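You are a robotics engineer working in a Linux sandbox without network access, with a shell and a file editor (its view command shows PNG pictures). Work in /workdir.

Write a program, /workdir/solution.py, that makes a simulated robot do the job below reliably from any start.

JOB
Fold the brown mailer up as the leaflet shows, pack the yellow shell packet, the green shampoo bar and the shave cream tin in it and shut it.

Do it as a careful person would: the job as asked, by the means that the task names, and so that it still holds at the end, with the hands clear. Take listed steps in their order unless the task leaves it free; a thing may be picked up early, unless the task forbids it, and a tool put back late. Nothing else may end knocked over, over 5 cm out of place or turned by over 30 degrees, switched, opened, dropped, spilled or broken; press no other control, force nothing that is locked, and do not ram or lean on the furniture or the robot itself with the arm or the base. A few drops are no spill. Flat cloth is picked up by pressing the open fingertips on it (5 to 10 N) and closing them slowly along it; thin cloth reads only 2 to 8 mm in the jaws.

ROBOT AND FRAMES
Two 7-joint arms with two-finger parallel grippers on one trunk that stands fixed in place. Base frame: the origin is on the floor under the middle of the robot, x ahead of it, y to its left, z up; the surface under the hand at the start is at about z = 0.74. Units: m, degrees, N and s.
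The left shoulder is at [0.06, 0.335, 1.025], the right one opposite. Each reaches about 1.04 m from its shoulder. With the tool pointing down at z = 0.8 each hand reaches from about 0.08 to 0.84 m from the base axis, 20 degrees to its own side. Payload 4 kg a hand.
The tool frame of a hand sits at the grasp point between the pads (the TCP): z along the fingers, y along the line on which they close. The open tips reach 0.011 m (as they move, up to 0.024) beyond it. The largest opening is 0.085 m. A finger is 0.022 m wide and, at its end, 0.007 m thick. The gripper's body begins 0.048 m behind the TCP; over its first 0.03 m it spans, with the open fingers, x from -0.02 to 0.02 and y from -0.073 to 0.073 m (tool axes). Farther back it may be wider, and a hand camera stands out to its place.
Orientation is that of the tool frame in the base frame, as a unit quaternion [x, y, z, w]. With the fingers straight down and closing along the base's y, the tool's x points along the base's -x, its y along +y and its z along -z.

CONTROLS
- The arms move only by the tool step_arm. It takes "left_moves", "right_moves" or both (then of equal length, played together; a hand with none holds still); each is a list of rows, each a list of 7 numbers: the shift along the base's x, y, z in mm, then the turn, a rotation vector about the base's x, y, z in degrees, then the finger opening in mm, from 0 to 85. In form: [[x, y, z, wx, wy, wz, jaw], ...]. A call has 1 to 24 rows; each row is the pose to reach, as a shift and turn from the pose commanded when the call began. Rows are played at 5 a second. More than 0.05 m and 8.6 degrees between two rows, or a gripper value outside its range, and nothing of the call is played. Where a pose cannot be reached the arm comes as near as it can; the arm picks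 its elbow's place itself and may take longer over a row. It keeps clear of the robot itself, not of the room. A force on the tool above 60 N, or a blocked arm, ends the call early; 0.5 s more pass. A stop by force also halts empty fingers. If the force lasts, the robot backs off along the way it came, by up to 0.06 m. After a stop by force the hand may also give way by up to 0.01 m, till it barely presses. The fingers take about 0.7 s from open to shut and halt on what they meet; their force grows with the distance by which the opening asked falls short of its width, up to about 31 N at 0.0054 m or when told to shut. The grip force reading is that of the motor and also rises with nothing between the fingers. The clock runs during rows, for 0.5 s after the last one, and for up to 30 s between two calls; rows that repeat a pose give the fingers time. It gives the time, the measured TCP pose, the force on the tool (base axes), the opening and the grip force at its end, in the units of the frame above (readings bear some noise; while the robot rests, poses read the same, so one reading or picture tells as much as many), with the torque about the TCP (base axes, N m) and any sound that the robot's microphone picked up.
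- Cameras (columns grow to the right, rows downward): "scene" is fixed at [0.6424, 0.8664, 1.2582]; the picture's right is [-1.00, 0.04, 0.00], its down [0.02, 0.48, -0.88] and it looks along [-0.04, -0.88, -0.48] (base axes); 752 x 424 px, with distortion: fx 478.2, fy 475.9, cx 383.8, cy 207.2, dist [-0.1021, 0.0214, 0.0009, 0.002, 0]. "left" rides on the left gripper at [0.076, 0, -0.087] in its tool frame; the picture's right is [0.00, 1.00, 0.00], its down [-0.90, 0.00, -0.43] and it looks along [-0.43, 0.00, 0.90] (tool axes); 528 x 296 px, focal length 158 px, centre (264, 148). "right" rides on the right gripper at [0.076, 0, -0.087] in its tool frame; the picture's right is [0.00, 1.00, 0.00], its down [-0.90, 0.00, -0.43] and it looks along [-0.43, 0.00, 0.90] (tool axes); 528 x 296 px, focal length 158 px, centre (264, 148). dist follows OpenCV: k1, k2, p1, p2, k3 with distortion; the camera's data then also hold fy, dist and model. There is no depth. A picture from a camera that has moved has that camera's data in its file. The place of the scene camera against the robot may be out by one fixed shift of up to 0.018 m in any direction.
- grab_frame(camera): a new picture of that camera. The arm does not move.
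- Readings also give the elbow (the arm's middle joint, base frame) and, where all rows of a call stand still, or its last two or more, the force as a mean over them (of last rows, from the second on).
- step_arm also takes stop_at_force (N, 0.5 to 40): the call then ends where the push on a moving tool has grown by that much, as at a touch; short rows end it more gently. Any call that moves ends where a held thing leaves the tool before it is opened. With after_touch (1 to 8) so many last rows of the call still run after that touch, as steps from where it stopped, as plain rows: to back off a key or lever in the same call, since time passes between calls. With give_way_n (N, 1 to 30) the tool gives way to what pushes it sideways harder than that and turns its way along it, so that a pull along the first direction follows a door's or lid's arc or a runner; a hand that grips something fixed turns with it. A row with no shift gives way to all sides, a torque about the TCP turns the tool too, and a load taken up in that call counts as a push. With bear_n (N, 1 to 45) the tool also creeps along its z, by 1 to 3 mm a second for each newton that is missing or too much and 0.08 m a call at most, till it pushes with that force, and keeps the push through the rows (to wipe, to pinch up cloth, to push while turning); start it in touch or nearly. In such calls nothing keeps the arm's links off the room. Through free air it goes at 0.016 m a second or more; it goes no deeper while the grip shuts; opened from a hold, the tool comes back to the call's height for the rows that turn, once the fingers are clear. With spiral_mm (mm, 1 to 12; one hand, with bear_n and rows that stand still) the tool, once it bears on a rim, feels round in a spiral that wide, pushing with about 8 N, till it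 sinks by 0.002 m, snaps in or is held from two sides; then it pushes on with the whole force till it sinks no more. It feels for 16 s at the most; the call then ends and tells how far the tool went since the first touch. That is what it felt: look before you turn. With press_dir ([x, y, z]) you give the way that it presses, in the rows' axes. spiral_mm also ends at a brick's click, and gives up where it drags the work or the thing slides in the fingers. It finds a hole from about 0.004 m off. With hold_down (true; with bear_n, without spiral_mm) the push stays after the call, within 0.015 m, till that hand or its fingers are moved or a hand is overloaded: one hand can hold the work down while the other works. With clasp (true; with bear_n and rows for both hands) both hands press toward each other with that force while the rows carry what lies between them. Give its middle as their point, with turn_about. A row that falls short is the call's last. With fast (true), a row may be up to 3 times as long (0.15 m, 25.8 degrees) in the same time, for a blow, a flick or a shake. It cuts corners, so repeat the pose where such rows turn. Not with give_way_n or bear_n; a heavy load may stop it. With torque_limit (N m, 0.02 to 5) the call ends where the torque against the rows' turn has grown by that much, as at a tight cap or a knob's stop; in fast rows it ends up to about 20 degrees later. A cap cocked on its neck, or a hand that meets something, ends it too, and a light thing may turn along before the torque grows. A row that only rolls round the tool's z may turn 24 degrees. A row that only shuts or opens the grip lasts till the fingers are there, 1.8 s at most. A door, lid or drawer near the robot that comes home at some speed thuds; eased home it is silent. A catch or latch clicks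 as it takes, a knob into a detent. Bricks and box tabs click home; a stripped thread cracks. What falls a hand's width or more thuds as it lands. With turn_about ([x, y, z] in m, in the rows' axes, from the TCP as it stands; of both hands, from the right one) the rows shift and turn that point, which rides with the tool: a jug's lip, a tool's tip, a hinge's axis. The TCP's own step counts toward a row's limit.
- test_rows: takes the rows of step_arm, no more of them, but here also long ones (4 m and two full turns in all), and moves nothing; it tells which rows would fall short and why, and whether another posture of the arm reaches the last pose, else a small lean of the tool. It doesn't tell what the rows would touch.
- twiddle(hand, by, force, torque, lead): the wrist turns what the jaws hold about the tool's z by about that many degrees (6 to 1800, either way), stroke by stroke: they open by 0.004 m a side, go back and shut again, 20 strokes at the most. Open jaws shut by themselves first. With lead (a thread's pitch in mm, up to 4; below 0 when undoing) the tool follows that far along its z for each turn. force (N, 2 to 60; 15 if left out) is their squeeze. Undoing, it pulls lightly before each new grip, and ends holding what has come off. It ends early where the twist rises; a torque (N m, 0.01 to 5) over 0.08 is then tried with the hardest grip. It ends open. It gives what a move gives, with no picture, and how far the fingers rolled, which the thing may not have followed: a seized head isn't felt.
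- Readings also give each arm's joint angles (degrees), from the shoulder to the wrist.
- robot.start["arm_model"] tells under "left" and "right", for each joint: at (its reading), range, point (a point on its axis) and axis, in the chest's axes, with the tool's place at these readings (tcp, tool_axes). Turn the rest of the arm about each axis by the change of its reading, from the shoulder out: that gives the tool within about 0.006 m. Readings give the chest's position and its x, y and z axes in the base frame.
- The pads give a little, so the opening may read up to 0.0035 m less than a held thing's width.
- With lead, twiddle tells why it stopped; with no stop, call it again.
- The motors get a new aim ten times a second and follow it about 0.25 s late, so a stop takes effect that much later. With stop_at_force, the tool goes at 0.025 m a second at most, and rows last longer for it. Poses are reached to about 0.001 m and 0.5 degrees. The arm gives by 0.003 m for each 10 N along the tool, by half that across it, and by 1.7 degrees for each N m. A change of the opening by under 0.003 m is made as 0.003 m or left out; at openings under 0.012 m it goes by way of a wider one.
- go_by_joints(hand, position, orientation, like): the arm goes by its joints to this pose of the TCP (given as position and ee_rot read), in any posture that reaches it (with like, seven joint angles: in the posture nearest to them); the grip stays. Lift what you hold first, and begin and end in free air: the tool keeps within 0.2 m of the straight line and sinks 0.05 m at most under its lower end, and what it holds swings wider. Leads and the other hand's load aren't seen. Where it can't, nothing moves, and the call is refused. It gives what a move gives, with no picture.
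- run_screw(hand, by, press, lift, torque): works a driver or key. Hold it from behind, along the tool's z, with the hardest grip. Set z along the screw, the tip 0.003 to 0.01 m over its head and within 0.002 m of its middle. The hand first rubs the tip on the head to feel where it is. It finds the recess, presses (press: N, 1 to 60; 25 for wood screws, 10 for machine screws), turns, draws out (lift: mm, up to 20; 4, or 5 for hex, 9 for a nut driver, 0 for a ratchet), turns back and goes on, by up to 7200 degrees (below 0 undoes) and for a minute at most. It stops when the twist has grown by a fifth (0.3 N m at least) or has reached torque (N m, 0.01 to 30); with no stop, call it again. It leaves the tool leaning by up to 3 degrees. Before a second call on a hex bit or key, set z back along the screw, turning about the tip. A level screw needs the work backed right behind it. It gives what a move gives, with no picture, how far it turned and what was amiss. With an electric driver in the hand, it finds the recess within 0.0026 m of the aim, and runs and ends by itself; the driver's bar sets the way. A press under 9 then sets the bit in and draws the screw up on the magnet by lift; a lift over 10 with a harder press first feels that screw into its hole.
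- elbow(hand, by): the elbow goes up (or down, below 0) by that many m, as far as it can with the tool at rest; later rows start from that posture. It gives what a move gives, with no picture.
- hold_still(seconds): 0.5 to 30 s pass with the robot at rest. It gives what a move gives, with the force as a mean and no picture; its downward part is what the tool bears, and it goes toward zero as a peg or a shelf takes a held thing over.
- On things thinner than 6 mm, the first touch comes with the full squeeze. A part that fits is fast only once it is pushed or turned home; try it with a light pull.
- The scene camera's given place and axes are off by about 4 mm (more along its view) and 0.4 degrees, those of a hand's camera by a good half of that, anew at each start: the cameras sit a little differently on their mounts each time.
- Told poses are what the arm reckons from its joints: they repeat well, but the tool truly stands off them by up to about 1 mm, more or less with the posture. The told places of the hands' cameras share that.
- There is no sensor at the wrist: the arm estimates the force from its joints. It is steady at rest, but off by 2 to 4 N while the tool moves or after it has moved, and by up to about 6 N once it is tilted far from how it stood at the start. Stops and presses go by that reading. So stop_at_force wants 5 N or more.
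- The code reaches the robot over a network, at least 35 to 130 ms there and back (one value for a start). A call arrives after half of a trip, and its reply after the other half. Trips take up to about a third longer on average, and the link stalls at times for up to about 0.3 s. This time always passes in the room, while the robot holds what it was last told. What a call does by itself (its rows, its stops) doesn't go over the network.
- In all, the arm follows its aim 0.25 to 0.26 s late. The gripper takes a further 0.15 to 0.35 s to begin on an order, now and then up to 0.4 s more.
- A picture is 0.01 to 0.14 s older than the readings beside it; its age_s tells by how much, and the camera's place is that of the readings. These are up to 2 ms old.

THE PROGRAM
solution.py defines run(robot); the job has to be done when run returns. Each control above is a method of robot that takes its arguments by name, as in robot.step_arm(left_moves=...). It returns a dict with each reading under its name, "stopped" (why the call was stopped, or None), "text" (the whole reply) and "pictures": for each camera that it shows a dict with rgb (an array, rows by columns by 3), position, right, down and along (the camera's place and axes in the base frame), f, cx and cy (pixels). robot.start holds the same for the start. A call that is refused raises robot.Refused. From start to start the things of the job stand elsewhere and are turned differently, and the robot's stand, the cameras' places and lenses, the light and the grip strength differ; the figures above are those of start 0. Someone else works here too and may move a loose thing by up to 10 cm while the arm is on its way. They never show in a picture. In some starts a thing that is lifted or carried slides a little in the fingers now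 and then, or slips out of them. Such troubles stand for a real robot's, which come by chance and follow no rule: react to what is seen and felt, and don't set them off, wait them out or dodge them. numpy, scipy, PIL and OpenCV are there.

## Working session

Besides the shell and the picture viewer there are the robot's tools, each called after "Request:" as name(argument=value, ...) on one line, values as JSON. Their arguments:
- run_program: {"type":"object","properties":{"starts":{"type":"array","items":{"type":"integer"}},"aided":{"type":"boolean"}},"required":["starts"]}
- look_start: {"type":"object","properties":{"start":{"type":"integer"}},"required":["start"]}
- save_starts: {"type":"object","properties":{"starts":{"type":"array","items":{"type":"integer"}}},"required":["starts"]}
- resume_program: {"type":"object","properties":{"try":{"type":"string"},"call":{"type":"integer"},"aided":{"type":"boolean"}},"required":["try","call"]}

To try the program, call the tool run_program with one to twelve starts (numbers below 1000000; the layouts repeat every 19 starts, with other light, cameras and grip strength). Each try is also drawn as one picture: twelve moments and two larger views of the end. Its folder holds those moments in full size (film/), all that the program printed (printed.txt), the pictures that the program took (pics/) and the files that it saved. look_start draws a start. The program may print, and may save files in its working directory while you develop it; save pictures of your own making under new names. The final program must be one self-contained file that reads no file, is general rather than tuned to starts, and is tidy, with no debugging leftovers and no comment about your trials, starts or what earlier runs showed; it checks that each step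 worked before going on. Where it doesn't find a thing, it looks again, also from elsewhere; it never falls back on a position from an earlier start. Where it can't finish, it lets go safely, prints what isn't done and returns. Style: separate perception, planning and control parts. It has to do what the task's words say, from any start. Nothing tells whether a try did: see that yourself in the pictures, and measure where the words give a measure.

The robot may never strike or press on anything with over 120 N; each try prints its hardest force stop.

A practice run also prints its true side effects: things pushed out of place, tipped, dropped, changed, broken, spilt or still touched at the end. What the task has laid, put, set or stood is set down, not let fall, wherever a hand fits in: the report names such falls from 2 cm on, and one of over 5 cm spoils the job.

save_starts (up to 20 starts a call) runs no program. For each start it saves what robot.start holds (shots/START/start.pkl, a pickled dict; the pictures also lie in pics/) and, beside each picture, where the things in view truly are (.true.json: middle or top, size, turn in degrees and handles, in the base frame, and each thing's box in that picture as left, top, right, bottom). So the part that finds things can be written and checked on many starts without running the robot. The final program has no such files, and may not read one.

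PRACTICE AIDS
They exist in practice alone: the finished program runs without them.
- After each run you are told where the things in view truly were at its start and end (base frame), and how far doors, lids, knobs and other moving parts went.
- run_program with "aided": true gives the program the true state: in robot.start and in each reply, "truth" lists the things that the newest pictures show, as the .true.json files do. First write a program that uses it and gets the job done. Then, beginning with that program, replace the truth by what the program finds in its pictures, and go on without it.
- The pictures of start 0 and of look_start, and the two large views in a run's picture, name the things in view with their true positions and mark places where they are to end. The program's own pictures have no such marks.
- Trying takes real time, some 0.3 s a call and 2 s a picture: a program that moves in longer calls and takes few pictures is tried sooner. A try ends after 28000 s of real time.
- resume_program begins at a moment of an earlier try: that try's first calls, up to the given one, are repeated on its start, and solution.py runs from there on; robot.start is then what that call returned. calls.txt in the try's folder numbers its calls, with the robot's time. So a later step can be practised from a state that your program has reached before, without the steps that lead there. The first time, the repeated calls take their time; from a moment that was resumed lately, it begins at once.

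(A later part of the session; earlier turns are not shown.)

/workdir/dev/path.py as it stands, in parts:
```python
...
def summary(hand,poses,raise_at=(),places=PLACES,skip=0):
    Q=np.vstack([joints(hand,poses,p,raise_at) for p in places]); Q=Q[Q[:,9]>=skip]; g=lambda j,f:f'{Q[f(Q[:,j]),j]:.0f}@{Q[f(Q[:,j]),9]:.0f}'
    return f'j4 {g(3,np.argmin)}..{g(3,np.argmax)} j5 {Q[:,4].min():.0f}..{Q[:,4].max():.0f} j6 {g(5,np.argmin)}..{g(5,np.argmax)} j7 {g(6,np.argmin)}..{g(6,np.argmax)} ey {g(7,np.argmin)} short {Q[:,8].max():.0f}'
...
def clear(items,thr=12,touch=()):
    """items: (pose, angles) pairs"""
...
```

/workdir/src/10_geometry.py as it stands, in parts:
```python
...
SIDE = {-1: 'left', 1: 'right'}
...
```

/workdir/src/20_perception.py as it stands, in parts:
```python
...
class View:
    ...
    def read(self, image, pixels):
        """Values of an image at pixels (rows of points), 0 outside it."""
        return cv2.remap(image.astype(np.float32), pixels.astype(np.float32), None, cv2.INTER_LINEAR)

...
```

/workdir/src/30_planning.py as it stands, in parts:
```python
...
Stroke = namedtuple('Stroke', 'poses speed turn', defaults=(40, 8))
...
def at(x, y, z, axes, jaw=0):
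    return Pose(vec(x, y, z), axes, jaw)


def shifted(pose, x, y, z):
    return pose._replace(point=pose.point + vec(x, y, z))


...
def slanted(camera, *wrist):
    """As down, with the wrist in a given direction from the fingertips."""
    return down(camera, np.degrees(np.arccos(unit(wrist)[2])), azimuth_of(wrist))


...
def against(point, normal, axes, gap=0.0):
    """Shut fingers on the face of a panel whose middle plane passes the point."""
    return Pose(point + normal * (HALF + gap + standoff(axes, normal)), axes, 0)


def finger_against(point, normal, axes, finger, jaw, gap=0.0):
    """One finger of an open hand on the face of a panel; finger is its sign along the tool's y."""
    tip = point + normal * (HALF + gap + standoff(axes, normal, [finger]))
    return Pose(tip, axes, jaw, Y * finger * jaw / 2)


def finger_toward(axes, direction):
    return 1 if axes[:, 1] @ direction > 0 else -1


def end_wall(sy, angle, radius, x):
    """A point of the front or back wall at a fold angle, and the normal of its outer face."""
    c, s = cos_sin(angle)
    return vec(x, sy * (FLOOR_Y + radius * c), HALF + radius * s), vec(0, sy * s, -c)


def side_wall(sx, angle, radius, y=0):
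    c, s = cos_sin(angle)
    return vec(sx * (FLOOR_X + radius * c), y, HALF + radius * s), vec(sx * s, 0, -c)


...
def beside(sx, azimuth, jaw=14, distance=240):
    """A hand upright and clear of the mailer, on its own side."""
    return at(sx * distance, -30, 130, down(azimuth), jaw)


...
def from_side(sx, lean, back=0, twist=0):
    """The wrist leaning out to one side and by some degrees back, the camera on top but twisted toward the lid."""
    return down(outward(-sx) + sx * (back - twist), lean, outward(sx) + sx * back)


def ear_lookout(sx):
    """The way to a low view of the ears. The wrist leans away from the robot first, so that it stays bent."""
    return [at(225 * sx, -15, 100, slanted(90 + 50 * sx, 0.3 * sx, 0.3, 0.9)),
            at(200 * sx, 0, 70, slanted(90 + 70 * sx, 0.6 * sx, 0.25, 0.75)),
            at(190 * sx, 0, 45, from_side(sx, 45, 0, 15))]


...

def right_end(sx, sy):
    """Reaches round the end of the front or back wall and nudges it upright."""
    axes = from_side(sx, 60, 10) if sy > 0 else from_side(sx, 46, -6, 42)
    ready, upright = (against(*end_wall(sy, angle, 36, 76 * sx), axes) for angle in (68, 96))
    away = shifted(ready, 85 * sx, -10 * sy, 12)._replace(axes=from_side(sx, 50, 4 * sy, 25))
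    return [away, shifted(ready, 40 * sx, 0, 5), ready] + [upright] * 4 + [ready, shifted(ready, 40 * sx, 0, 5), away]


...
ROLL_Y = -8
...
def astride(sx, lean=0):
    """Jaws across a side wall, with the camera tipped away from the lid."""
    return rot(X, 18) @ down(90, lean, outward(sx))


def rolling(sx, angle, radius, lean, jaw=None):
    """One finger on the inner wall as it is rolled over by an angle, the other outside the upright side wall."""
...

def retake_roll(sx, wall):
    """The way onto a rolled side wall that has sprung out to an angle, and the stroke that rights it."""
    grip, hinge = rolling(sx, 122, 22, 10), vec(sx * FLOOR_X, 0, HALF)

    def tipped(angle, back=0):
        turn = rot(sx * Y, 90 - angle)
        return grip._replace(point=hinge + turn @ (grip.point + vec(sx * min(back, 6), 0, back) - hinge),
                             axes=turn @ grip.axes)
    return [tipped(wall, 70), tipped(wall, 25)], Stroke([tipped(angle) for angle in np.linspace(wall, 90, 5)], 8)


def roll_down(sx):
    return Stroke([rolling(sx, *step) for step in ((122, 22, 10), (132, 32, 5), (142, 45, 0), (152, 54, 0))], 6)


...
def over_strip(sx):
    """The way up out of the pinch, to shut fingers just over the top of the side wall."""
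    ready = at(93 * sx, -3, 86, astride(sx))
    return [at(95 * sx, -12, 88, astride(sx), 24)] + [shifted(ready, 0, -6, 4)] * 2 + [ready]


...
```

```bash
cd /workdir; cat dev/wrap.py dev/build.py dev/path.py tmp/e2.py dev/mockall.sh; nproc
```

```text
# ---------------- DEV WRAPPER (practice only) ----------------
import pickle as _pk, base64 as _b64, traceback as _tb, time as _time, zlib as _zl
np.set_printoptions(precision=1, suppress=True, linewidth=250)
_SH={'back wall':'back','front wall':'front','left outer wall':'left wall','right outer wall':'right wall','left wall top':'left strip','right wall top':'right strip','left lid wing':'left wing','right lid wing':'right wing','tuck flap':'tuck'}
_AB={'front':'F','back':'B','lid':'LID','tuck':'T'}
for _s in ('left','right'):
    for _k,_v in (('wall','O'),('strip','T'),('inner wall','I'),('wing','W'),('front ear','FE'),('back ear','BE')): _AB[f'{_s} {_k}']=_s[0].upper()+_v
_CEN={'front':((0,-94.5),None),'back':((0,94.5),None),'lid':((0,187.3),'back'),'left wall':((-133.8,0),None),'right wall':((133.8,0),None),'left strip':((-172.7,0),'left wall'),'right strip':((172.7,0),'right wall')}
class _D:
    step=0; n=0; ang={}; things={}; job=None; looks=0; fresh={}; shown={}; MOCK=False; K=0; RESUME=None; STOP=99
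def _truth(r):
    t=r.get('truth')
    if not t: return
    if isinstance(t,dict): t=t['things']
    _D.things.update({x['name']:x for x in t}); _D.last={x['name']:x for x in t}
    for x in t:
        if 'now' in x: k=x['name'][13:]; _D.ang[_SH.get(k,k)]=x['now']
def _tpose():
    m=_D.things.get('brown mailer')
    if not m: return None
    A=[[0,0]]; B=[m['centre'][:2]]
    for k,x in _D.last.items():
        c=_SH.get(k[13:],k[13:])
        if c in _CEN and all(abs(_D.ang.get(p,0))<1.5 for p in (c,_CEN[c][1])): A.append(_CEN[c][0]); B.append(x['centre'][:2])
    A=np.array(A,float); B=np.array(B)*1000
    if len(A)<3: return vec(B[0,0],B[0,1],m['yaw'])
    a=(A-A.mean(0))@[1,1j]; b=(B-B.mean(0))@[1,1j]; y=np.angle((b*a.conj()).sum()); o=B.mean(0)@[1,1j]-(A.mean(0)@[1,1j])*np.exp(1j*y)
    return vec(o.real,o.imag,np.degrees(y))
def _p(*a):
    t=re.sub(' +',' ',' '.join(map(str,a))).replace('[ ','[').replace(' ]',']')
    if _D.MOCK: print(t)
    else:
        with open('log.txt','a') as f: f.write(t+'\n')
def _err(b):
    t=_tpose()
    if t is None or b is None: return ''
    return np.r_[b.to_own(vec(t[0],t[1],740))[:2],wrap(t[2]-b.state['yaw'])]
class _Robot:
    def __init__(s,r): s.r=r; s.start=r.start; s.Refused=r.Refused; _truth(r.start)
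    def __getattr__(s,name):
        def f(**k):
            r=getattr(s.r,name)(**k); _D.n+=1; _truth(r)
            if name=='elbow': _p(f'#{_D.n} elbow',k['hand'])
            odd=[l for l in r.get('text','').split('\n') if l and not l.startswith(('time_s','left_','right_','chest','left joints','right joints')) and 'changed by as much' not in l and 'hardest press' not in l]
            if odd and 'would meet' in odd[0]: _p('   joints',r['left_joint angles'],r['right_joint angles'])
            if odd and name not in('grab_frame','elbow'): _p(f'#{_D.n} !',' | '.join(odd)[:(60 if 'left the tool' in odd[0] else 220)])
            return r
        return f
_move=Hands.move
def _lmove(s,frame,paths,*a,**k):
    try: return _move(s,frame,paths,*a,**k)
    finally:
        if not _D.MOCK or _D.MOCK>1:
            fr=_D.job.mailer or frame
            ch=' '.join(f'{_AB[n]}{v:.0f}' for n,v in _D.ang.items() if abs(v-_D.shown.get(n,0))>=1.5); _D.shown.update({n:v for n,v in _D.ang.items() if abs(v-_D.shown.get(n,0))>=1.5})
            _p(f'#{_D.n} {s.reading["time_s"]:.0f}s',*[f'{h[0]}:{s.tip(fr,h).round().astype(int)} F{(fr.axes.T@s.force(h)).round().astype(int)} w{s.width(h):.0f}' +(f' q{s.joints(h)[5]:.0f}' if abs(s.joints(h)[5])<15 else '') for h in paths],_err(_D.job.mailer),ch)
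Hands.move=_lmove
_vinit=View.__init__
def _lview(s,picture,camera,blockers=()):
    _vinit(s,picture,camera,blockers); s.raw=(picture,list(blockers))
View.__init__=_lview
def _dump(kind,views,**k):
    _D.looks+=1
    if _D.MOCK: return
    V=[({**v.raw[0],'rgb':cv2.imencode('.png',v.raw[0]['rgb'])[1]},v.raw[1],v.camera.gain,dict(v.camera.state)) for v in views]
    _pk.dump(dict(kind=kind,views=V,truth=_tpose(),ang=dict(_D.ang),things=dict(_D.things),call=_D.n,**k),open(f'look{_D.looks:03d}_{kind}.pkl','wb'))
_track=track_mailer
def track_mailer(mailer,views,expected,*a,**k):
    t0=_time.time(); f=_track(mailer,views,expected,*a,**k); _dump('track',views,state=dict(mailer.state),expected=tuple(expected),result=dict(f.body.state))
    _p(f' L{_D.looks} ag{f.agreement:.2f} n{f.count} sp{vec(*(f.spread[k] for k in PLACE))} err',_err(f.body),*[f'{_AB[n]}{f.body.state[n]:.0f}/{_D.ang.get(n,"?")}' for n in _AB if n in expected or abs(f.body.state[n]-_D.ang.get(n,f.body.state[n]))>8])
    return f
_fg=find_good
def find_good(good,views,*a,**k):
    b=_fg(good,views,*a,**k); _dump('good',views,good=good.name,args=(a,k)); t=_D.things.get(good.name)
    _p(f' L{_D.looks}',good.colour,b and b.origin,b and t and np.r_[np.array(t['centre'])*1000-b.origin-Z*good.height/2,wrap(t['yaw']-b.state['yaw'],180)],t and t['tilt'])
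    return b
_fb=find_blank
def find_blank(views):
    b=_fb(views); _dump('blank',views); _p(f' L{_D.looks} blank',b and vec(*(b.state[k] for k in PLACE)),'err',_err(b)); return b
def _save(job,i):
    h=job.hands
    S=dict(step=i,call=_D.n,cams={k:(c.gain,c.state) for k,c in job.cameras.items()},aim={k:tuple(v) for k,v in h.aim.items()},ang=_D.ang,
           model=_D.model,bodies={k:getattr(job,k) and getattr(job,k).state for k in ('mailer','board')},edge=job.table_edge,packed=[g.name for g in job.packed],holds={h:[tuple(p) for p in r] for h,r in job.holds.items()})
    if not _D.MOCK: _pk.dump(S,open(f'state{i:02d}.pkl','wb'))
_run=run
def run(robot):
    robot=_Robot(robot); S=_D.RESUME and _pk.loads(_zl.decompress(_b64.b64decode(_D.RESUME)))
    if S:
        robot.start=dict(robot.start,arm_model=S['model']); _D.n=S['call']; _D.ang.update({**S['ang'],**_D.ang})
        robot.start['pictures']={h:robot.r.grab_frame(camera=h)['pictures'][h] for h in ('left','right')}; _D.n+=2
    _D.model=robot.start['arm_model']; steps=Job.steps
    seen=set()
    def logged(job):
        _D.job=job
        if S:
            for k,(g,st) in S['cams'].items(): job.cameras[k].gain=g; job.cameras[k].state.update(st)
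            job.hands.aim={k:Tool(*v) for k,v in S['aim'].items()}; job.table_edge=S['edge']; job.packed=[g for g in GOODS if g.name in S['packed']]
            job.holds={h:[Pose(*p) for p in r] for h,r in S['holds'].items()}
            job.mailer=Body(mailer_panels(),'card',**S['bodies']['mailer']); job.board=Body({'board':BOARD},'board',**S['bodies']['board'])
        def one(i,name,f):
            def g():
                _p(f'== {i} {name} (call {_D.n}, {_time.time()-T0:.0f}s real)')
                _D.step=i
                if i not in seen: _save(job,i); seen.add(i)
                try: f()
                except (Failure,robot.Refused) as e: _p('FAIL',e); raise
                except Exception: _p(_tb.format_exc()); raise Failure('of a bug')
            return name,g
        return [one(i,n,f) for i,(n,f) in enumerate(steps(job)) if (S['step'] if S else 0)<=i<_D.STOP]
    Job.steps=logged; T0=_time.time()
    try: _run(robot)
    finally: Job.steps=steps
    _p('END',f'{_time.time()-T0:.0f}s real',_tpose(),*[f'{_AB[n]}{v:.0f}' for n,v in _D.ang.items()])
"""build.py final | build.py [stop=N] [resume=RUN:STEP] [extra=file]"""
import sys,glob,base64,zlib,pickle
A=dict(a.split('=') if '=' in a else (a,1) for a in sys.argv[1:])
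s=''.join(open(f).read() for f in sorted(glob.glob('/workdir/src/*.py')))
if 'final' not in A:
    s+=open('/workdir/dev/wrap.py').read()
    if 'stop' in A: s+=f"_D.STOP={A['stop']}\n"
    if 'resume' in A:
        r,st=A['resume'].split(':'); d=glob.glob(f'/workdir/runs/{r}*')[0]; b=open(f'{d}/state{int(st):02d}.pkl','rb').read()
        s+=f"_D.RESUME={base64.b64encode(zlib.compress(b))!r}\n"; print('resume',d.split('/')[-1],'call',pickle.loads(b)['call'])
    if 'extra' in A: s+=open(A['extra']).read()
open('/workdir/solution.py','w').write(s)
"""offline evaluation of a hand path: joints at several box places, clearance to the box"""
import sys,glob,pickle,numpy as np
sys.path.insert(0,'/workdir/dev'); import shape as S
exec(''.join(open(f).read() for f in sorted(glob.glob('/workdir/src/*.py'))))
np.set_printoptions(precision=0,suppress=True,linewidth=220)
_d=pickle.load(open('/workdir/shots/12/start.pkl','rb')); ARMS={h:Arm(_d['arm_model'][h],np.array(_d['chest position']),sx) for sx,h in SIDE.items()}
PLACES=[(473,160,-94),(498,160,-86),(462,230,-90),(428,300,-94),(450,300,-86)]
def tools(poses,frame,n=1):
    T=[Hands.tool(frame,p) for p in poses]; o=T[:1]
    for a,b in zip(T,T[1:]): o+=blend(a,b,between(a,b,40/n,8/n))
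    return o
def joints(hand,poses,place,raise_at=()):
    fr=Body({},None,x=place[0],y=place[1],yaw=place[2]); A=ARMS[hand]; sx=A.side
    q=np.array(ARM_POSTURE,float); t0=Hands.tool(fr,beside(sx,90))
    for t in blend(Tool(*A.forward(q)[:2],0),t0,30): q=A.follow(q,t.position,t.axes)
    q=A.raised(q); Q=[]; last=t0
    for i,p in enumerate(poses):
        t=Hands.tool(fr,p)
        if i in raise_at: q=A.raised(q)
        for u in blend(last,t,between(last,t,40,8)):
            q=A.follow(q,u.position,u.axes); f=A.forward(q); Q.append([*q,f[2][3][1],np.linalg.norm(f[0]-u.position),i])
        last=t
    return np.array(Q)
def summary(hand,poses,raise_at=(),places=PLACES,skip=0):
    Q=np.vstack([joints(hand,poses,p,raise_at) for p in places]); Q=Q[Q[:,9]>=skip]; g=lambda j,f:f'{Q[f(Q[:,j]),j]:.0f}@{Q[f(Q[:,j]),9]:.0f}'
    return f'j4 {g(3,np.argmin)}..{g(3,np.argmax)} j5 {Q[:,4].min():.0f}..{Q[:,4].max():.0f} j6 {g(5,np.argmin)}..{g(5,np.argmax)} j7 {g(6,np.argmin)}..{g(6,np.argmax)} ey {g(7,np.argmin)} short {Q[:,8].max():.0f}'
FR=Body({},None,z=0)
def clear(items,thr=12,touch=()):
    """items: (pose, angles) pairs"""
    hit={}
    for i,(p,ang) in enumerate(items):
        H=S.hand_bodies(*Hands.tool(FR,p)); lo=S.low([b for b in H if b[0].name[:3] not in('pad','bac') or b[0].name=='backbox'])
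        if lo[0]<thr+3 and lo[0]-3<hit.get('table',(99,))[0]: hit['table']=(lo[0]-3,lo[1],i)
        for d,a,b in S.near(H,S.box_bodies(ang),thr):
            if b in touch and a[:4] in('pad+','pad-','back') and a!='backbox': continue
            if d<hit.get(b,(99,))[0]: hit[b]=(d,a,i)
    return ' '.join(f'{b}/{v[1]}={v[0]:.0f}@{v[2]}' for b,v in sorted(hit.items(),key=lambda x:x[1]))
exec(open('/workdir/dev/path.py').read())
PL=[(487,160,-95),(513,160,-85),(462,230,-95),(488,230,-85),(432,300,-95),(458,300,-85)]
for sx in (1,-1):
  n='RL'[sx<0]
  for sy in (1,-1):
    wi,st,wo=fold_ear(sx,sy,-44); e=n+'BF'[sy<0]+'E'; base={'F':88,'B':86,'LID':-5,n+'BE':86,n+'FE':-44}
    if sx>0: print(e,clear([(st[-1],{**base,e:152})],touch=[e]))
base={'F':86,'B':86,'LID':-5,'RBE':86,'RFE':86}
P=ear_lookout(1)[:2]+right_end(1,1)+right_end(1,-1)
print(summary('right',P+[shifted(raise_side(1,6)[0],0,0,50)],(1,2,12),PL,skip=2)); print(clear([(a._replace(point=a.point+t*(b.point-a.point)),base) for a,b in zip(P,P[1:]) for t in (0,.5)],touch=['F','B']))
print(clear([(a._replace(point=a.point+t*(b.point-a.point)),{**base,'RO':48,'RT':43,'RI':62}) for a,b in zip(P,P[1:]) for t in (0,.5)],touch=['F','B']))
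for sx in (1,-1):
  wi,st=retake_roll(sx,48); n='RL'[sx<0]
  print(summary(SIDE[sx],wi+st.poses+roll_down(sx).poses,(0,),PL)); print(clear([(p,{**base,n+'O':a,n+'T':t,n+'I':i}) for p,a,t,i in zip(wi+st.poses,[48,48,48,58,69,80,90],[43,43]+[52]*5,[62,62]+[70]*5)]))
cd /workdir; export OMP_NUM_THREADS=1 OPENBLAS_NUM_THREADS=1
(python3 dev/mock2.py 0 2 4 6 8 10 12 14 16 18 $1 > tmp/m1.txt 2>&1 & python3 dev/mock2.py 1 3 5 7 9 11 13 15 17 $1 > tmp/m2.txt 2>&1; wait); cat tmp/m1.txt tmp/m2.txt | sed "s/{'elbow_y': /ey/; s/} elbows / e/; s/calls=[0-9]* //" | cut -c1-420
2
```

```bash
cd /workdir; cat dev/mock2.py; cat dev/shape.py; cat dev/selfc.py
```

```text
"""kinematic dry run of the built program: mock2.py START... [-v]"""
import re,sys,importlib.util,json,numpy as np,io,contextlib
sys.path.insert(0,'/workdir/dev')
import mock as M, shape as S, t_blank as TB
RAD={'up':46,'fore':46,'wrist':44,'grip':42,'cam':35}
def segs(A,q):
    tcp,R,P,_=A.fk(q); z=R[:,2]; x=R[:,0]
    return {'up':(P[1],P[3]),'fore':(P[3],P[5]),'wrist':(P[5],tcp-z*140),'grip':(tcp-z*140,tcp-z*60),'cam':(tcp-z*150+x*50,tcp-z*95+x*75)}
def sd(a,b):
    t=np.linspace(0,1,15)[:,None]; p=a[0]+t*(a[1]-a[0]); q=b[0]+t*(b[1]-b[0]); return np.linalg.norm(p[:,None]-q[None],axis=2).min()
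WR=[]
LW=lambda A:np.linalg.norm(A.t-A.P[5])
def one(start,verbose):
    sp=importlib.util.spec_from_file_location('sol','/workdir/solution.py'); m=importlib.util.module_from_spec(sp); sp.loader.exec_module(m)
    m._D.MOCK=2 if verbose else 1; r=M.Mock(start); d,T=TB.load(start); tp=TB.truthpose(T); r.things=[]; r.start['truth']=[]
    b=T.get('brown goods board') or T['green shampoo bar']
    def body(t,slabs,z): return m.Body(slabs,'x',x=t['centre'][0]*1000,y=t['centre'][1]*1000,yaw=t['yaw'],z=z)
    board=body(b,{'board':m.BOARD},740); goods={g.name:body(T.get(g.name,b),{'good':m.Slab(g.outline,g.height)},748) for g in m.GOODS}
    obst=[(S.Poly(k[:6],v.corners()[0]),np.eye(3),np.zeros(3)) for k,v in {'board':board,**goods}.items()]
    V=[TB.View(d['pictures'][c],TB.Camera(d['pictures'][c])) for c in ('left','right')]; edge=TB.find_table_edge(V)
    st={'blank':m.Body(m.mailer_panels(),'card',x=tp[0],y=tp[1],yaw=tp[2])}
    m.find_blank=lambda v:st.pop('blank',None); m.find_board=lambda v:board; m.find_table_edge=lambda v:edge
    m.find_good=lambda g,*a,**k:goods[g.name]; m.refine=lambda b,*a,**k:m.Fit(b,1,99,{}); m.track_mailer=lambda b,v,e,*a,**k:m.Fit(b.copy({k:np.float64(x) for k,x in b.state.items()}),1,99,dict.fromkeys(b.state,0))
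    m.Job.view=lambda *a:None
    m.Hands.wait=lambda s,t:None
    ff=m.Job.fold_front
    def ff2(j): m._D.flat=j.mailer.origin[:2].round(); ff(j)
    m.Job.fold_front=ff2
    td=m.Hands.touch_down
    def touch(s,frame,hand,depth): td(s,frame,hand,min(depth,8)); return True
    m.Hands.touch_down=touch
    mv=m.Hands.move
    def mv2(s,f,p,*a,**k):
        if k.get('stop_at_force')==15: k.pop('stop_at_force')
        return mv(s,f,p,*a,**k)
    m.Hands.move=mv2
    JM={}; step=r.step_arm; worst={}; lastq={h:np.zeros(7) for h in r.A}
    def step_arm(**k):
        trail={h:[(r.cmd[h][0]+x[:3],m.turned(x[3:6])@r.cmd[h][1],x[6]) for x in np.array(k[h+'_moves'])] for h in r.A if h+'_moves' in k}
        q0={h:r.q[h].copy() for h in r.A}; o=step(**k); o['text']+='\nheard: click' if any(x[-1][6]==0 for n,x in k.items() if 'moves' in n) else ''
        for h in r.A:
            if '-q' in sys.argv and h+'_moves' in k and abs(r.q[h]-lastq[h]).max()>45:
                lastq[h]=r.q[h].copy(); p=m._D.job.hands.pose(m._D.job.mailer or m.BASE,h); print(' q',r.n,h[0],','.join(f'{x:.0f}' for x in r.q[h]))
            P=r.A[h].fk(r.q[h])[2]
            if h=='right': worst['elbow_y']=min(worst.get('elbow_y',0),round(P[3][1]))
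            if h=='right' and P[3][1]<-400: print('   MOCK ey',r.n,round(P[3][1]))
        if trail and m._D.job.mailer:
            for h,rows in trail.items():
                for p_,R_,_ in rows: WR.append((m._D.step,h,r.n,*m._D.job.mailer.to_own(p_-R_[:,2]*LW(r.A[h]))))
        if trail:
            n=len(next(iter(trail.values()))); best=(999,)
            for i in sorted({*range(0,n,3),n-1}):
                for h in trail: q0[h]=r.A[h].ik(q0[h],*trail[h][i][:2])[0]; JM.setdefault((m._D.step,h[0]),[]).append([r.n,*q0[h]])
                L,R=(segs(r.A[h],q0[h]) for h in ('left','right'))
                best=min(best,*((round(sd(L[a],R[b])-RAD[a]-RAD[b]),a,b,i) for a in L for b in R))
            if best[0]<17: print('   MOCK arms',r.n,*best)
        if not m._D.job.packed and m._D.job.mailer and abs(m._D.job.mailer.state['left wall'])<1:
            for dd,a,b_ in S.near(r.bodies('right'),obst,6): print('   MOCK goods',r.n,dd,a,b_); break
        if '-c' in sys.argv and m._D.job.mailer:
            b=m._D.job.mailer; B=[(P,b.axes@R,b.origin+b.axes@p) for P,R,p in S.box_bodies({m._AB[n]:b.state[n] for n in m._AB})]; hit={}
            for h,rows in trail.items():
                for i,x in enumerate(rows):
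                    for dd,a,b_ in S.near(S.hand_bodies(*x),B,3):
                        if dd<hit.get(h[0]+a+'/'+b_,(9,))[0]: hit[h[0]+a+'/'+b_]=(dd,i)
            if hit: print('   HIT',r.n,*[f'{k}={v[0]}@{v[1]}' for k,v in sorted(hit.items(),key=lambda x:x[1])[:4]])
        return o
    r.step_arm=step_arm
    f=io.StringIO()
    with contextlib.redirect_stdout(f): m.run(r)
    out=[l for l in f.getvalue().split('\n') if l and 'heard' not in l and (verbose or not (l.startswith(('#','END','The m')) or 'MOCK elbow' in l))]
    if not verbose: out=[l.split('(')[0][:5] if l.startswith('==') else re.sub(r' q=.*' if '-j' not in sys.argv else '@@','',re.sub(' +',' ',l.replace('   MOCK',''))) for l,n in zip(out,out[1:]+['==']) if not(l.startswith('==') and n.startswith('=='))]
    if '-m' in sys.argv:
        for k,Q in JM.items():
            Q=np.array(Q); o=[]
            for j,lo,hi in ((2,-110,110),(3,-140,140),(4,20,128),(5,-150,150),(6,25,102),(7,-148,148)):
                if Q[:,j].max()>hi: o.append(f'j{j}={Q[:,j].max():.0f}@{Q[Q[:,j].argmax(),0]:.0f}')
                if Q[:,j].min()<lo: o.append(f'j{j}={Q[:,j].min():.0f}@{Q[Q[:,j].argmin(),0]:.0f}')
            if o: out.append(f'{k[0]}{k[1]} '+' '.join(o))
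    print(f'START {start}',getattr(m._D,'flat',''),f't={r.t:.0f} calls={r.n}',worst,'elbows',f.getvalue().count('MOCK elbow'),('\n' if verbose else ' |').join(out))
for a in sys.argv[1:]:
    if a[0]!='-': one(int(a),'-v' in sys.argv)
import pickle; pickle.dump(WR,open('/workdir/tmp/wr.pkl','wb'))
import numpy as np, cv2
from scipy.spatial.transform import Rotation as Rot
from scipy.spatial import ConvexHull
X,Y,Z=np.eye(3)
def rot(ax,deg): return Rot.from_rotvec(np.asarray(ax,float)/np.linalg.norm(ax)*deg,degrees=True).as_matrix()
def tipz(jaw):
    y=37.0-(85.4-jaw)/2
    return np.sqrt(57.5**2-y*y)-44.0+11.0
def boxv(x0,x1,y0,y1,z0,z1): return np.array([[x,y,z] for x in(x0,x1) for y in(y0,y1) for z in(z0,z1)],float)
def link(a,b,r,hx):
    t=np.arange(8)*np.pi/4
    return np.array([[x,c[0]+r*np.cos(u),c[1]+r*np.sin(u)] for c in (a,b) for u in t for x in(-hx,hx)])
def cyl(r,z0,z1): return np.array([[r*np.cos(u),r*np.sin(u),z] for u in np.arange(12)*np.pi/6 for z in(z0,z1)])
class Poly:
    def __init__(s,name,V):
        s.name=name; h=ConvexHull(V); s.V=V[h.vertices]; s.eq=np.unique(np.round(h.equations,5),axis=0)
        s.faces=[]; pts=[]
        for e in s.eq:
            f=s.V[abs(s.V@e[:3]+e[3])<.02]
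            if len(f)<3: continue
            c=f.mean(0); u=f[0]-c; u/=np.linalg.norm(u); v=np.cross(e[:3],u)
            f=f[np.argsort(np.arctan2((f-c)@v,(f-c)@u))]; s.faces.append(f)
            for a,b in zip(f,np.roll(f,1,0)):
                n=int(np.linalg.norm(a-b)/3)+1; pts.append(a+(b-a)*np.arange(n)[:,None]/n)
        s.pts=np.unique(np.round(np.vstack(pts),1),axis=0); s.c=s.V.mean(0); s.r=np.linalg.norm(s.V-s.c,axis=1).max()
    def sd(s,P): return (P@s.eq[:,:3].T+s.eq[:,3]).max(1)
_H={}
def hand_parts(jaw):
    jaw=round(jaw)
    if jaw in _H: return _H[jaw]
    t=tipz(jaw); h=jaw/2; P=[]
    ang=np.arctan2(t-11+44,37-(85.4-jaw)/2)-np.arctan2(44,37)
    de=(30.6+31.5*np.cos(ang)+4.1*np.sin(ang),-83.5+31.5*np.sin(ang)-4.1*np.cos(ang))
    for sg,n in ((1,'+'),(-1,'-')):
        m=np.array([1,sg,1])
        P+= [Poly('pad'+n,boxv(-11,11,h,h+7,t-37.5,t)*m),Poly('back'+n,boxv(-11,11,h+7,h+14.5,t-42,t-6.5)*m),
             Poly('foll'+n,link((h+7.5,t-44.5),(h+25.5,t-51),6.5,13.5)*m),Poly('spring'+n,link((13.2,-77.5),(h+7.5,t-44.5),6.5,19.5)*m),
             Poly('coup'+n,link((h+25.5,t-51),de,6.5,11)*m),Poly('drv'+n,link((30.6,-83.5),de,6.5,6)*m)]
    P+=[Poly('palm',np.vstack([boxv(-15,15,-16,16,-64,-63),boxv(-17,17,-43,43,-92,-88),cyl(37.5,-105,-104)])),Poly('wrist',cyl(39,-250,-104)),
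        Poly('wrist2',cyl(46,-355,-250)),Poly('camera',np.array([[x,y,z] for x,z in((100,-111),(90,-87),(66,-97),(77,-122)) for y in(-13,13)],float)),
        Poly('stalk',np.array([[x,y,z] for x,z in((36,-125),(36,-135),(72,-108),(72,-116)) for y in(-8,8)],float)),
        Poly('vision',boxv(35,80,-46,46,-168,-142)),Poly('backbox',boxv(-57,-33,-19,19,-127,-86))]
    _H[jaw]=P; return P
T=3.0
def rect(x0,x1,y0,y1): return [(x0,y0),(x1,y0),(x1,y1),(x0,y1)]
def mir(p,sx,sy): return [(x*sx,y*sy) for x,y in p]
EAR=[(95,61.5),(146,61.5),(150,65),(150,112),(125,126),(95,127.5)]
WING=[(87,131),(100,134),(120,145),(135,160),(150,180),(150,216),(87,238)]
PANELS={'base':(None,None,None,rect(-98.3,98.3,-59,59)),
 'F':('base',(0,-59),(-1,0,0),rect(-95,95,-130,-59)),'B':('base',(0,59),(1,0,0),rect(-95,95,59,130)),
 'LID':('B',(0,130),(1,0,0),rect(-87,87,130,244.6)),
 'T':('LID',(0,244.6),(1,0,0),[(-83,244.6),(83,244.6),(83,290),(77,304),(64,309),(-64,309),(-77,304),(-83,290)])}
for n,sx in(('L',-1),('R',1)):
    ax=(0,-sx,0)
    PANELS[n+'FE']=('F',(95*sx,0),ax,mir(EAR,sx,-1)); PANELS[n+'BE']=('B',(95*sx,0),ax,mir(EAR,sx,1))
    PANELS[n+'O']=('base',(98.3*sx,0),ax,mir(rect(98.3,169.2,-60,60),sx,1))
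    PANELS[n+'T']=(n+'O',(169.2*sx,0),ax,mir(rect(169.2,176.2,-56,56),sx,1))
    PANELS[n+'I']=(n+'T',(176.2*sx,0),ax,mir([(176.2,-55.5),(245.5,-53),(245.5,53),(176.2,55.5)],sx,1))
    PANELS[n+'W']=('LID',(87*sx,0),ax,mir(WING,sx,1))
PP={k:Poly(k,np.array([[x,y,z] for x,y in v[3] for z in(0,T)],float)) for k,v in PANELS.items()}
def frames(ang):
    F={}
    for k,(par,pv,ax,_) in PANELS.items():
        if par is None: F[k]=(np.eye(3),np.zeros(3)); continue
        R,t=F[par]; r=rot(ax,ang.get(k,0)); p=np.array([*pv,T/2]); F[k]=(R@r,t+R@(p-r@p))
    return F
def box_bodies(ang): return [(PP[k],R,t) for k,(R,t) in frames(ang).items()]
def hand_bodies(p,R,jaw): return [(P,R,p) for P in hand_parts(jaw)]
def dist(a,b,far=15):
    (A,Ra,ta),(B,Rb,tb)=a,b
    if np.linalg.norm(Ra@A.c+ta-Rb@B.c-tb)>A.r+B.r+far: return 1e3
    R=Rb.T@Ra; t=Rb.T@(ta-tb)
    V=A.V@R.T+t
    if (V@B.eq[:,:3].T+B.eq[:,3]).min(0).max()>far: return 1e3
    return min(B.sd(A.pts@R.T+t).min(),A.sd((B.pts-t)@R).min())
def near(As,Bs,lim=3):
    out=[]
    for a in As:
        for b in Bs:
            d=dist(a,b,lim+1)
            if d<lim: out.append((round(float(d),1),a[0].name,b[0].name))
    return sorted(out)
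def low(As): return min((round(float((P.V@R.T+t)[:,2].min()),1),P.name) for P,R,t in As)
def render(groups,az=-70,el=25,c=(0,20,90),s=1.0,size=(520,420)):
    a,e=np.radians([az,el]); v=np.array([np.cos(a)*np.cos(e),np.sin(a)*np.cos(e),np.sin(e)]); r=np.array([-np.sin(a),np.cos(a),0]); u=np.cross(v,r)
    W,H=size; im=np.full((H,W,3),235,np.uint8); zb=np.full((H,W),-1e9); gx,gy=np.meshgrid(np.arange(W),np.arange(H))
    for bodies,col in groups:
        for P,R,t in bodies:
            for f in P.faces:
                f=f@R.T+t-c; n=np.cross(f[1]-f[0],f[2]-f[0]); n/=np.linalg.norm(n)+1e-9
                if n@v<=1e-3: continue
                q=np.c_[W/2+s*f@r,H/2-s*f@u]; m=np.zeros((H,W),np.uint8); qi=np.round(q).astype(np.int32)
                cv2.fillConvexPoly(m,qi,1); cv2.polylines(m,[qi],True,2)
                k=np.linalg.lstsq(np.c_[q,np.ones(len(q))],f@v,rcond=None)[0]; i=m>0
                z=np.clip(k[0]*gx[i]+k[1]*gy[i]+k[2],(f@v).min(),(f@v).max()); ok=z>zb[i]-.3
                ys,xs=gy[i][ok],gx[i][ok]; zb[ys,xs]=z[ok]
                im[ys,xs]=(np.array(col)*(0.6+0.4*abs(n@np.array([.3,-.5,.81]))))*np.where(m[ys,xs]==2,.55,1)[:,None]
    return im
import pickle,sys,numpy as np
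sys.path.insert(0,'/workdir/dev')
G={}; exec(''.join(open(f'/workdir/src/{f}').read() for f in ('10_geometry.py','20_perception.py','30_planning.py','40_control.py')),G)
out,model,chest=pickle.load(open('/workdir/runs/042_start12/self.pkl','rb'))
A={h:G['Arm'](model[h],np.array(chest),sx) for sx,h in G['SIDE'].items()}
def segs(h,q):
    tcp,R,P,_=A[h].forward(q); z=R[:,2]; x=R[:,0]
    return {'up':(P[1],P[3]),'fore':(P[3],P[5]),'wrist':(P[5],tcp-z*140),'grip':(tcp-z*140,tcp-z*60),'fing':(tcp-z*60,tcp),'cam':(tcp-z*150+x*55,tcp-z*95+x*80)}
def sd(a,b):
    t=np.linspace(0,1,25)[:,None]; p=a[0]+t*(a[1]-a[0]); q=b[0]+t*(b[1]-b[0]); return np.linalg.norm(p[:,None]-q[None],axis=2).min()
if __name__=='__main__':
    print(len(out),sum(o[0] for o in out))
    rows=[]
    for hit,ql,qr,wl,wr,txt in out:
        L,R=segs('left',ql),segs('right',qr); D={(a,b):sd(L[a],R[b]) for a in L for b in R}
        rows.append((hit,D,wl,wr))
    free={k:min(D[k] for h,D,_,_ in rows) for k in rows[0][1]}
    print({f'{a}/{b}':round(v) for (a,b),v in free.items() if v<190})
    for hit,D,wl,wr in rows:
        if hit: print(f'{wl:.0f} {wr:.0f}',*[f'{a}/{b}={D[a,b]:.0f}' for a,b in sorted(D,key=lambda k:D[k])[:3]])
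```

```bash
cd /workdir; for s in 7 10 1 12 18; do echo "--- $s"; awk '/^== 5/,/^== 9/' runs/044_start$s/log.txt | grep -E "^==|[ ]F-?[0-9]+( |$)|[ ]B-?[0-9]+( |$)|click|FAIL" | sed -E 's/[lr]:\[[^]]*\] F\[[^]]*\] w[0-9]+//; s/\[[^]]*\]//g' | tr -s ' ' | cut -c1-90 | head -40; done; python3 tmp/e2.py
```

```text
--- 7
== 5 fold the right ears in (call 123, 504s real)
#128 239s B89
#151 274s B91 RBE-46
#152 277s B88 RBE143
#154 283s B84 RBE80
== 6 fold the left ears in (call 163, 619s real)
#182 339s LBE-44 B90
#185 347s LBE79 B87
#186 350s F90
#189 358s F86 LFE79
== 7 roll the right wall over (call 192, 725s real)
#219 415s F84 RFE81 B85 RO48 RT9 RI8 RBE82
#236 ! heard: click, click
#236 447s F86 B86 RT80 RI99
== 8 roll the left wall over (call 241, 892s real)
#243 456s F88
#257 483s B89
#295 ! heard: click, click
== 9 pack the yellow shell packet (call 300, 1061s real)
--- 10
== 5 fold the right ears in (call 115, 446s real)
#119 213s F89
#142 251s B86 RBE139
#145 258s B84 RBE80
#150 270s F86 RFE79
== 6 fold the left ears in (call 153, 558s real)
#171 311s B90 LBE-45
#174 319s B87 LBE79
== 7 roll the right wall over (call 181, 658s real)
#209 385s B85 F84 RO48 RI8 RT8 RFE81
#220 404s F85 RI72
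#227 ! heard: click, click
#228 418s B87
== 8 roll the left wall over (call 234, 854s real)
#236 442s F88
#290 ! heard: click, click
#291 540s B89
== 9 pack the yellow shell packet (call 295, 1037s real)
--- 1
== 5 fold the right ears in (call 130, 534s real)
#140 257s B87 RBE139
#143 265s B83 RBE81
#147 278s F86 RFE77
== 6 fold the left ears in (call 150, 621s real)
#170 323s B88 LBE-45
#173 331s B86 LBE80
#174 334s F88
== 7 roll the right wall over (call 180, 733s real)
#202 390s F86
#209 403s F83 RO48 RFE80 RBE82 RT8 RI7
#212 404s B84 RO90 RFE91 RBE91 RT-0 RI1
#218 419s F84 RBE90 RT90 RI58
#226 ! heard: click, click
#226 434s F86 B86 RT80 RI99
== 8 roll the left wall over (call 231, 901s real)
#243 463s F88
#244 465s B88
#275 ! heard: click, click
== 9 pack the yellow shell packet (call 280, 1068s real)
--- 12
== 5 fold the right ears in (call 127, 505s real)
#142 248s B87 RBE139
FAIL a pose is out of reach
#146 258s F88
== 5 fold the right ears in (call 159, 594s real)
FAIL the arm was stopped (stopped in row 5 (right hand): the arm was blocked; the commande
== 5 fold the right ears in (call 196, 681s real)
== 6 fold the left ears in (call 225, 775s real)
#245 452s F86 B91 LBE-46
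#248 461s B86 LBE79
== 7 roll the right wall over (call 255, 881s real)
#282 526s F84 RO48 B84 RI8 RT8 RBE81
#300 ! heard: click, click | stops so far: 1
#300 557s F86 RFE91 B86 RI100 RT80 RBE91
#301 558s F88 B87
== 8 roll the left wall over (call 307, 1066s real)
#342 ! heard: click, click | stops so far: 1
#345 644s B89
#346 646s F89
== 9 pack the yellow shell packet (call 349, 1188s real)
--- 18
== 5 fold the right ears in (call 116, 461s real)
#150 258s B87 RBE140
#152 264s B86 RBE79
#156 275s F88 RFE77
== 6 fold the left ears in (call 159, 575s real)
#178 315s LBE-44 B88
#179 318s LBE140 B85
#182 326s F90
#183 330s LFE139 F89
#185 335s LFE80 F87
== 7 roll the right wall over (call 188, 679s real)
#214 387s B82 F83 RO48 RT8 RFE80 RI8
#234 423s B84 RBE101 RO56 RT47 RFE100 RI70
#235 424s RBE82 F85 RO45 RT43 RFE82 RI62
FAIL the tabs of the right wall do not click in
== 7 roll the right wall over (call 255, 882s real)
#313 560s B86 RBE83 RO49 RT76 RFE83 RI14
FAIL the tabs of the right wall do not click in
== 7 roll the right wall over (call 334, 1074s real)
#365 644s RBE122 F87 RO64 RT64 RFE123 RI50
FAIL the tabs of the right wall do not click in
END 1248s real LBE79 B87 LW-0 LO0 LID-5 LT-0 LI0 LFE79 RBE84 F87 RO48 RW0 RT81 RFE84 RI16 
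RBE base/pad+=4@0 B/back+=8@0 RBE/foll+=9@0 RO/pad+=10@0
RFE base/back+=2@0 F/back-=5@0 RO/back+=6@0 RFE/coup-=6@0 RBE/foll+=10@0
j4 57@4..133@21 j5 -154..-20 j6 -65@22..67@3 j7 60@22..170@22 ey -350@10 short 0
RBE/back-=-4@10 RFE/back+=-4@30 RW/camera=-2@9 F/spring+=3@29 B/spring-=5@10 LID/pad+=9@10
RI/coup+=-6@30 RT/coup-=-4@9 RO/coup-=-4@8 RBE/back-=-4@10 RFE/back+=-4@30 RW/camera=-2@9 F/spring+=3@29 B/spring-=5@10 LID/pad+=9@10
j4 67@9..135@0 j5 -65..2 j6 -46@2..55@9 j7 -56@0..31@2 ey -533@0 short 0
RI/pad-=-1@2 RO/pad+=0@3 RFE/pad+=0@6 RT/pad+=2@3 RBE/pad+=5@6
j4 93@0..137@10 j5 -54..-4 j6 -6@10..71@0 j7 10@0..71@3 ey 206@9 short 0
LI/pad+=-1@2 LO/pad-=0@3 LT/pad-=2@3
```

```bash
cd /workdir; cat > tmp/e2.py <<'EOF'
exec(open('/workdir/dev/path.py').read())
PL=[(487,160,-95),(513,160,-85),(462,230,-95),(488,230,-85),(432,300,-95),(458,300,-85)]
base={'F':86,'B':86,'LID':-5,'RBE':86,'RFE':86,'LBE':86,'LFE':86}
P=ear_lookout(-1)+right_end(-1,1)+right_end(-1,-1)+ear_lookout(-1)[::-1]+[beside(-1,90)]
print(summary('left',P,(1,2,12),PL,skip=2)); print(clear([(a._replace(point=a.point+t*(b.point-a.point)),base) for a,b in zip(P,P[1:]) for t in (0,.5)],touch=['F','B']))
for sx in (1,-1):
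  wi,st=retake_roll(sx,48); n='RL'[sx<0]
  for via in ([],[at(225*sx,-15,120,slanted(90+40*sx,0.3*sx,0.3,0.9))],[at(225*sx,-15,120,slanted(90+40*sx,0.3*sx,0.3,0.9)),at(200*sx,-5,110,from_side(sx,45,10,40))]):
    for ra in ((),(0,),(1,),(2,)):
      print(sx,len(via),ra,summary(SIDE[sx],via+wi+st.poses+roll_down(sx).poses,ra,PL))
  for lean in (30,38):
    P=[at(200*sx,-8,120,astride(sx,20)),at(150*sx,-8,90,astride(sx,lean)),at(125*sx,-8,55,astride(sx,lean)),rolling(sx,122,22,10)]
    print(lean,summary(SIDE[sx],P,(0,),PL))
EOF
python3 tmp/e2.py
```

```text
j4 53@11..128@15 j5 -74..-18 j6 51@20..99@12 j7 32@26..144@13 ey 247@26 short 0
LBE/back+=-4@12 LFE/back-=-4@32 LW/camera=-2@11 F/spring-=3@31 B/spring+=5@12 LID/pad+=9@12
1 0 () j4 67@9..135@0 j5 -65..2 j6 -46@2..55@9 j7 -56@0..31@2 ey -533@0 short 0
1 0 (0,) j4 67@9..135@0 j5 -65..2 j6 -46@2..55@9 j7 -56@0..31@2 ey -533@0 short 0
1 0 (1,) j4 65@9..135@1 j5 -42..60 j6 -54@2..58@9 j7 -98@4..30@0 ey -533@0 short 0
1 0 (2,) j4 65@9..135@0 j5 -31..69 j6 -55@2..59@9 j7 -102@4..31@1 ey -533@0 short 0
1 1 () j4 65@10..135@1 j5 -122..0 j6 -68@10..75@0 j7 -48@0..93@10 ey -549@1 short 0
1 1 (0,) j4 65@10..135@1 j5 -122..0 j6 -68@10..75@0 j7 -48@0..93@10 ey -549@1 short 0
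1 1 (1,) j4 66@10..136@1 j5 -175..0 j6 -52@10..75@0 j7 -48@0..121@3 ey -422@1 short 0
1 1 (2,) j4 65@10..135@2 j5 -45..53 j6 -52@2..75@0 j7 -86@5..47@1 ey -549@1 short 0
1 2 () j4 65@11..135@2 j5 -117..0 j6 -74@11..75@0 j7 -48@0..91@11 ey -560@2 short 0
1 2 (0,) j4 65@11..135@2 j5 -117..0 j6 -74@11..75@0 j7 -48@0..91@11 ey -560@2 short 0
1 2 (1,) j4 65@11..136@2 j5 -175..0 j6 -90@11..75@0 j7 -48@0..131@6 ey -456@2 short 1
1 2 (2,) j4 65@11..136@2 j5 -175..0 j6 -55@11..75@0 j7 -48@0..113@4 ey -471@1 short 0
30 j4 79@3..122@1 j5 -18..10 j6 -10@2..52@0 j7 -69@3..1@1 ey -335@1 short 0
38 j4 79@3..126@1 j5 -22..12 j6 -20@2..52@0 j7 -65@3..10@2 ey -404@1 short 0
-1 0 () j4 93@0..137@10 j5 -54..-4 j6 -6@10..71@0 j7 10@0..71@3 ey 206@9 short 0
-1 0 (0,) j4 93@0..137@10 j5 -54..-4 j6 -6@10..71@0 j7 10@0..71@3 ey 206@9 short 0
-1 0 (1,) j4 93@0..137@10 j5 -83..-4 j6 -11@10..75@1 j7 10@0..94@2 ey 194@9 short 0
-1 0 (2,) j4 93@0..137@10 j5 -83..-4 j6 -12@10..71@0 j7 10@0..95@2 ey 192@9 short 0
-1 1 () j4 76@0..137@11 j5 -56..6 j6 -6@11..84@0 j7 11@0..73@3 ey 204@10 short 0
-1 1 (0,) j4 76@0..137@11 j5 -56..6 j6 -6@11..84@0 j7 11@0..73@3 ey 204@10 short 0
-1 1 (1,) j4 76@0..137@11 j5 -78..6 j6 -9@11..84@1 j7 11@0..90@3 ey 198@10 short 0
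-1 1 (2,) j4 76@0..137@11 j5 -83..6 j6 -11@11..84@0 j7 11@0..94@3 ey 194@10 short 0
-1 2 () j4 71@1..137@12 j5 -56..6 j6 -6@12..90@1 j7 11@0..98@1 ey 204@11 short 0
-1 2 (0,) j4 71@1..137@12 j5 -56..6 j6 -6@12..90@1 j7 11@0..98@1 ey 204@11 short 0
-1 2 (1,) j4 71@1..137@12 j5 -78..6 j6 -9@12..91@1 j7 11@0..106@1 ey 198@11 short 0
-1 2 (2,) j4 71@1..137@12 j5 -84..6 j6 -13@12..93@2 j7 11@0..109@2 ey 192@11 short 0
30 j4 106@0..132@3 j5 -38..-2 j6 6@3..48@0 j7 8@0..71@2 ey 323@3 short 0
38 j4 103@1..132@3 j5 -41..-2 j6 6@3..56@1 j7 8@0..72@2 ey 321@3 short 0
```

```bash
cd /workdir; python3 - <<'EOF'
import re
p='src/30_planning.py'; s=open(p).read()
a=s.index('def retake_roll'); b=s.index('def roll_down')
s=s[:a]+'''def retake_roll(sx, wall):
    """The way onto a rolled side wall that has sprung out to an angle, and the stroke that rights it."""
    def behind(angle):
        axes = astride(sx, np.interp(angle, (60, 90), (28, 20)))
        return finger_against(*side_wall(sx, angle, 60, ROLL_Y), axes, finger_toward(axes, sx * X), 54)
    ready = shifted(behind(wall), 12 * sx, 0, 0)
    return ([shifted(ready, 20 * sx, 0, 85), shifted(ready, 6 * sx, 0, 45)],
            Stroke([ready] + [behind(angle) for angle in np.linspace(wall, 90, 5)], 8))


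'''+s[b:]
s=s.replace('''def right_end(sx, sy):
    """Reaches round the end of the front or back wall and nudges it upright."""
    axes = from_side(sx, 60, 10) if sy > 0 else from_side(sx, 46, -6, 42)
    ready, upright = (against(*end_wall(sy, angle, 36, 76 * sx), axes) for angle in (68, 96))
    away = shifted(ready, 85 * sx, -10 * sy, 12)._replace(axes=from_side(sx, 50, 4 * sy, 25))
    return [away, shifted(ready, 40 * sx, 0, 5), ready] + [upright] * 4 + [ready, shifted(ready, 40 * sx, 0, 5), away]
''','''def nudge_end(sy):
    """The left hand reaches round the end of the front or back wall and nudges it upright."""
    axes = from_side(-1, 60, 14) if sy > 0 else from_side(-1, 46, -6, 42)
    ready, upright = (against(*end_wall(sy, angle, 36, -78), axes) for angle in (68, 97))
    way = [shifted(ready, -85, -10 * sy, 12)._replace(axes=from_side(-1, 50, 4 * sy, 25)), shifted(ready, -40, 0, 5)]
    return way + [ready] + [upright] * 4 + [ready] + way[::-1]
''')
open(p,'w').write(s)
EOF
cat > tmp/e2.py <<'EOF'
exec(open('/workdir/dev/path.py').read())
PL=[(487,160,-95),(513,160,-85),(462,230,-95),(488,230,-85),(432,300,-95),(458,300,-85)]
base={'F':86,'B':86,'LID':-5,'RBE':86,'RFE':86,'LBE':86,'LFE':86}
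P=ear_lookout(-1)+nudge_end(1)+nudge_end(-1)+ear_lookout(-1)[::-1]+[beside(-1,90)]
print(summary('left',P,(1,2,12),PL,skip=2))
for sy in (1,-1):
  P=nudge_end(sy); print(clear([(p,{**base,'FB'[sy>0]:a}) for p,a in zip(P,(84,84,84,92))],touch=['F','B']))
for sx in (1,-1):
  wi,st=retake_roll(sx,48); n='RL'[sx<0]
  print(sx,summary(SIDE[sx],wi+st.poses+roll_down(sx).poses,(0,),PL))
  for p,a in zip(wi+st.poses,[48,48,48,48,58,69,80,90]): print('  ',a,clear([(p,{**base,n+'O':a,n+'T':43,n+'I':62})],4))
  print(sx,summary(SIDE[sx],roll_down(sx).poses+over_strip(sx),(0,),PL))
EOF
python3 tmp/e2.py
```

```text
j4 48@4..127@15 j5 -74..-18 j6 51@20..103@12 j7 32@26..144@13 ey 248@26 short 0
LBE/back+=-0@3 LW/spring+=3@3 B/spring+=9@3 LID/back+=10@3
LFE/back-=-0@3 F/spring-=4@3
1 j4 67@10..121@2 j5 -20..5 j6 -9@2..54@0 j7 -72@11..1@2 ey -315@0 short 0
   48 
   48 
   48 RI/back-=-1@0 RFE/pad-=0@0
   48 RO/pad+=-2@0 RI/back-=-2@0 RT/pad+=-1@0 RFE/pad-=1@0
   58 RI/back-=-1@0 RO/pad+=-1@0 RT/pad+=-0@0
   69 RI/pad-=-1@0 RO/pad+=0@0 RT/pad+=1@0
   80 RO/pad+=1@0 RI/pad-=2@0 RT/pad+=2@0
   90 RFE/pad+=-0@0 RO/pad+=0@0 RT/pad+=3@0
1 j4 66@2..101@0 j5 3..13 j6 23@0..57@0 j7 -77@3..-29@0 ey -216@0 short 0
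-1 j4 105@0..138@11 j5 -42..-3 j6 -6@11..53@0 j7 8@0..72@2 ey 212@10 short 0
   48 
   48 
   48 LI/back+=-1@0 LFE/pad+=0@0
   48 LO/pad-=-2@0 LI/back+=-2@0 LT/pad-=-1@0 LFE/pad+=1@0
   58 LI/back+=-1@0 LO/pad-=-1@0 LT/pad-=-0@0
   69 LI/pad+=-1@0 LO/pad-=0@0 LT/pad-=1@0
   80 LO/pad-=1@0 LI/pad+=2@0 LT/pad-=2@0
   90 LFE/pad-=-0@0 LO/pad-=0@0 LT/pad-=3@0
-1 j4 109@0..138@3 j5 -20..2 j6 -5@3..44@0 j7 -18@2..46@0 ey 236@3 short 0
```

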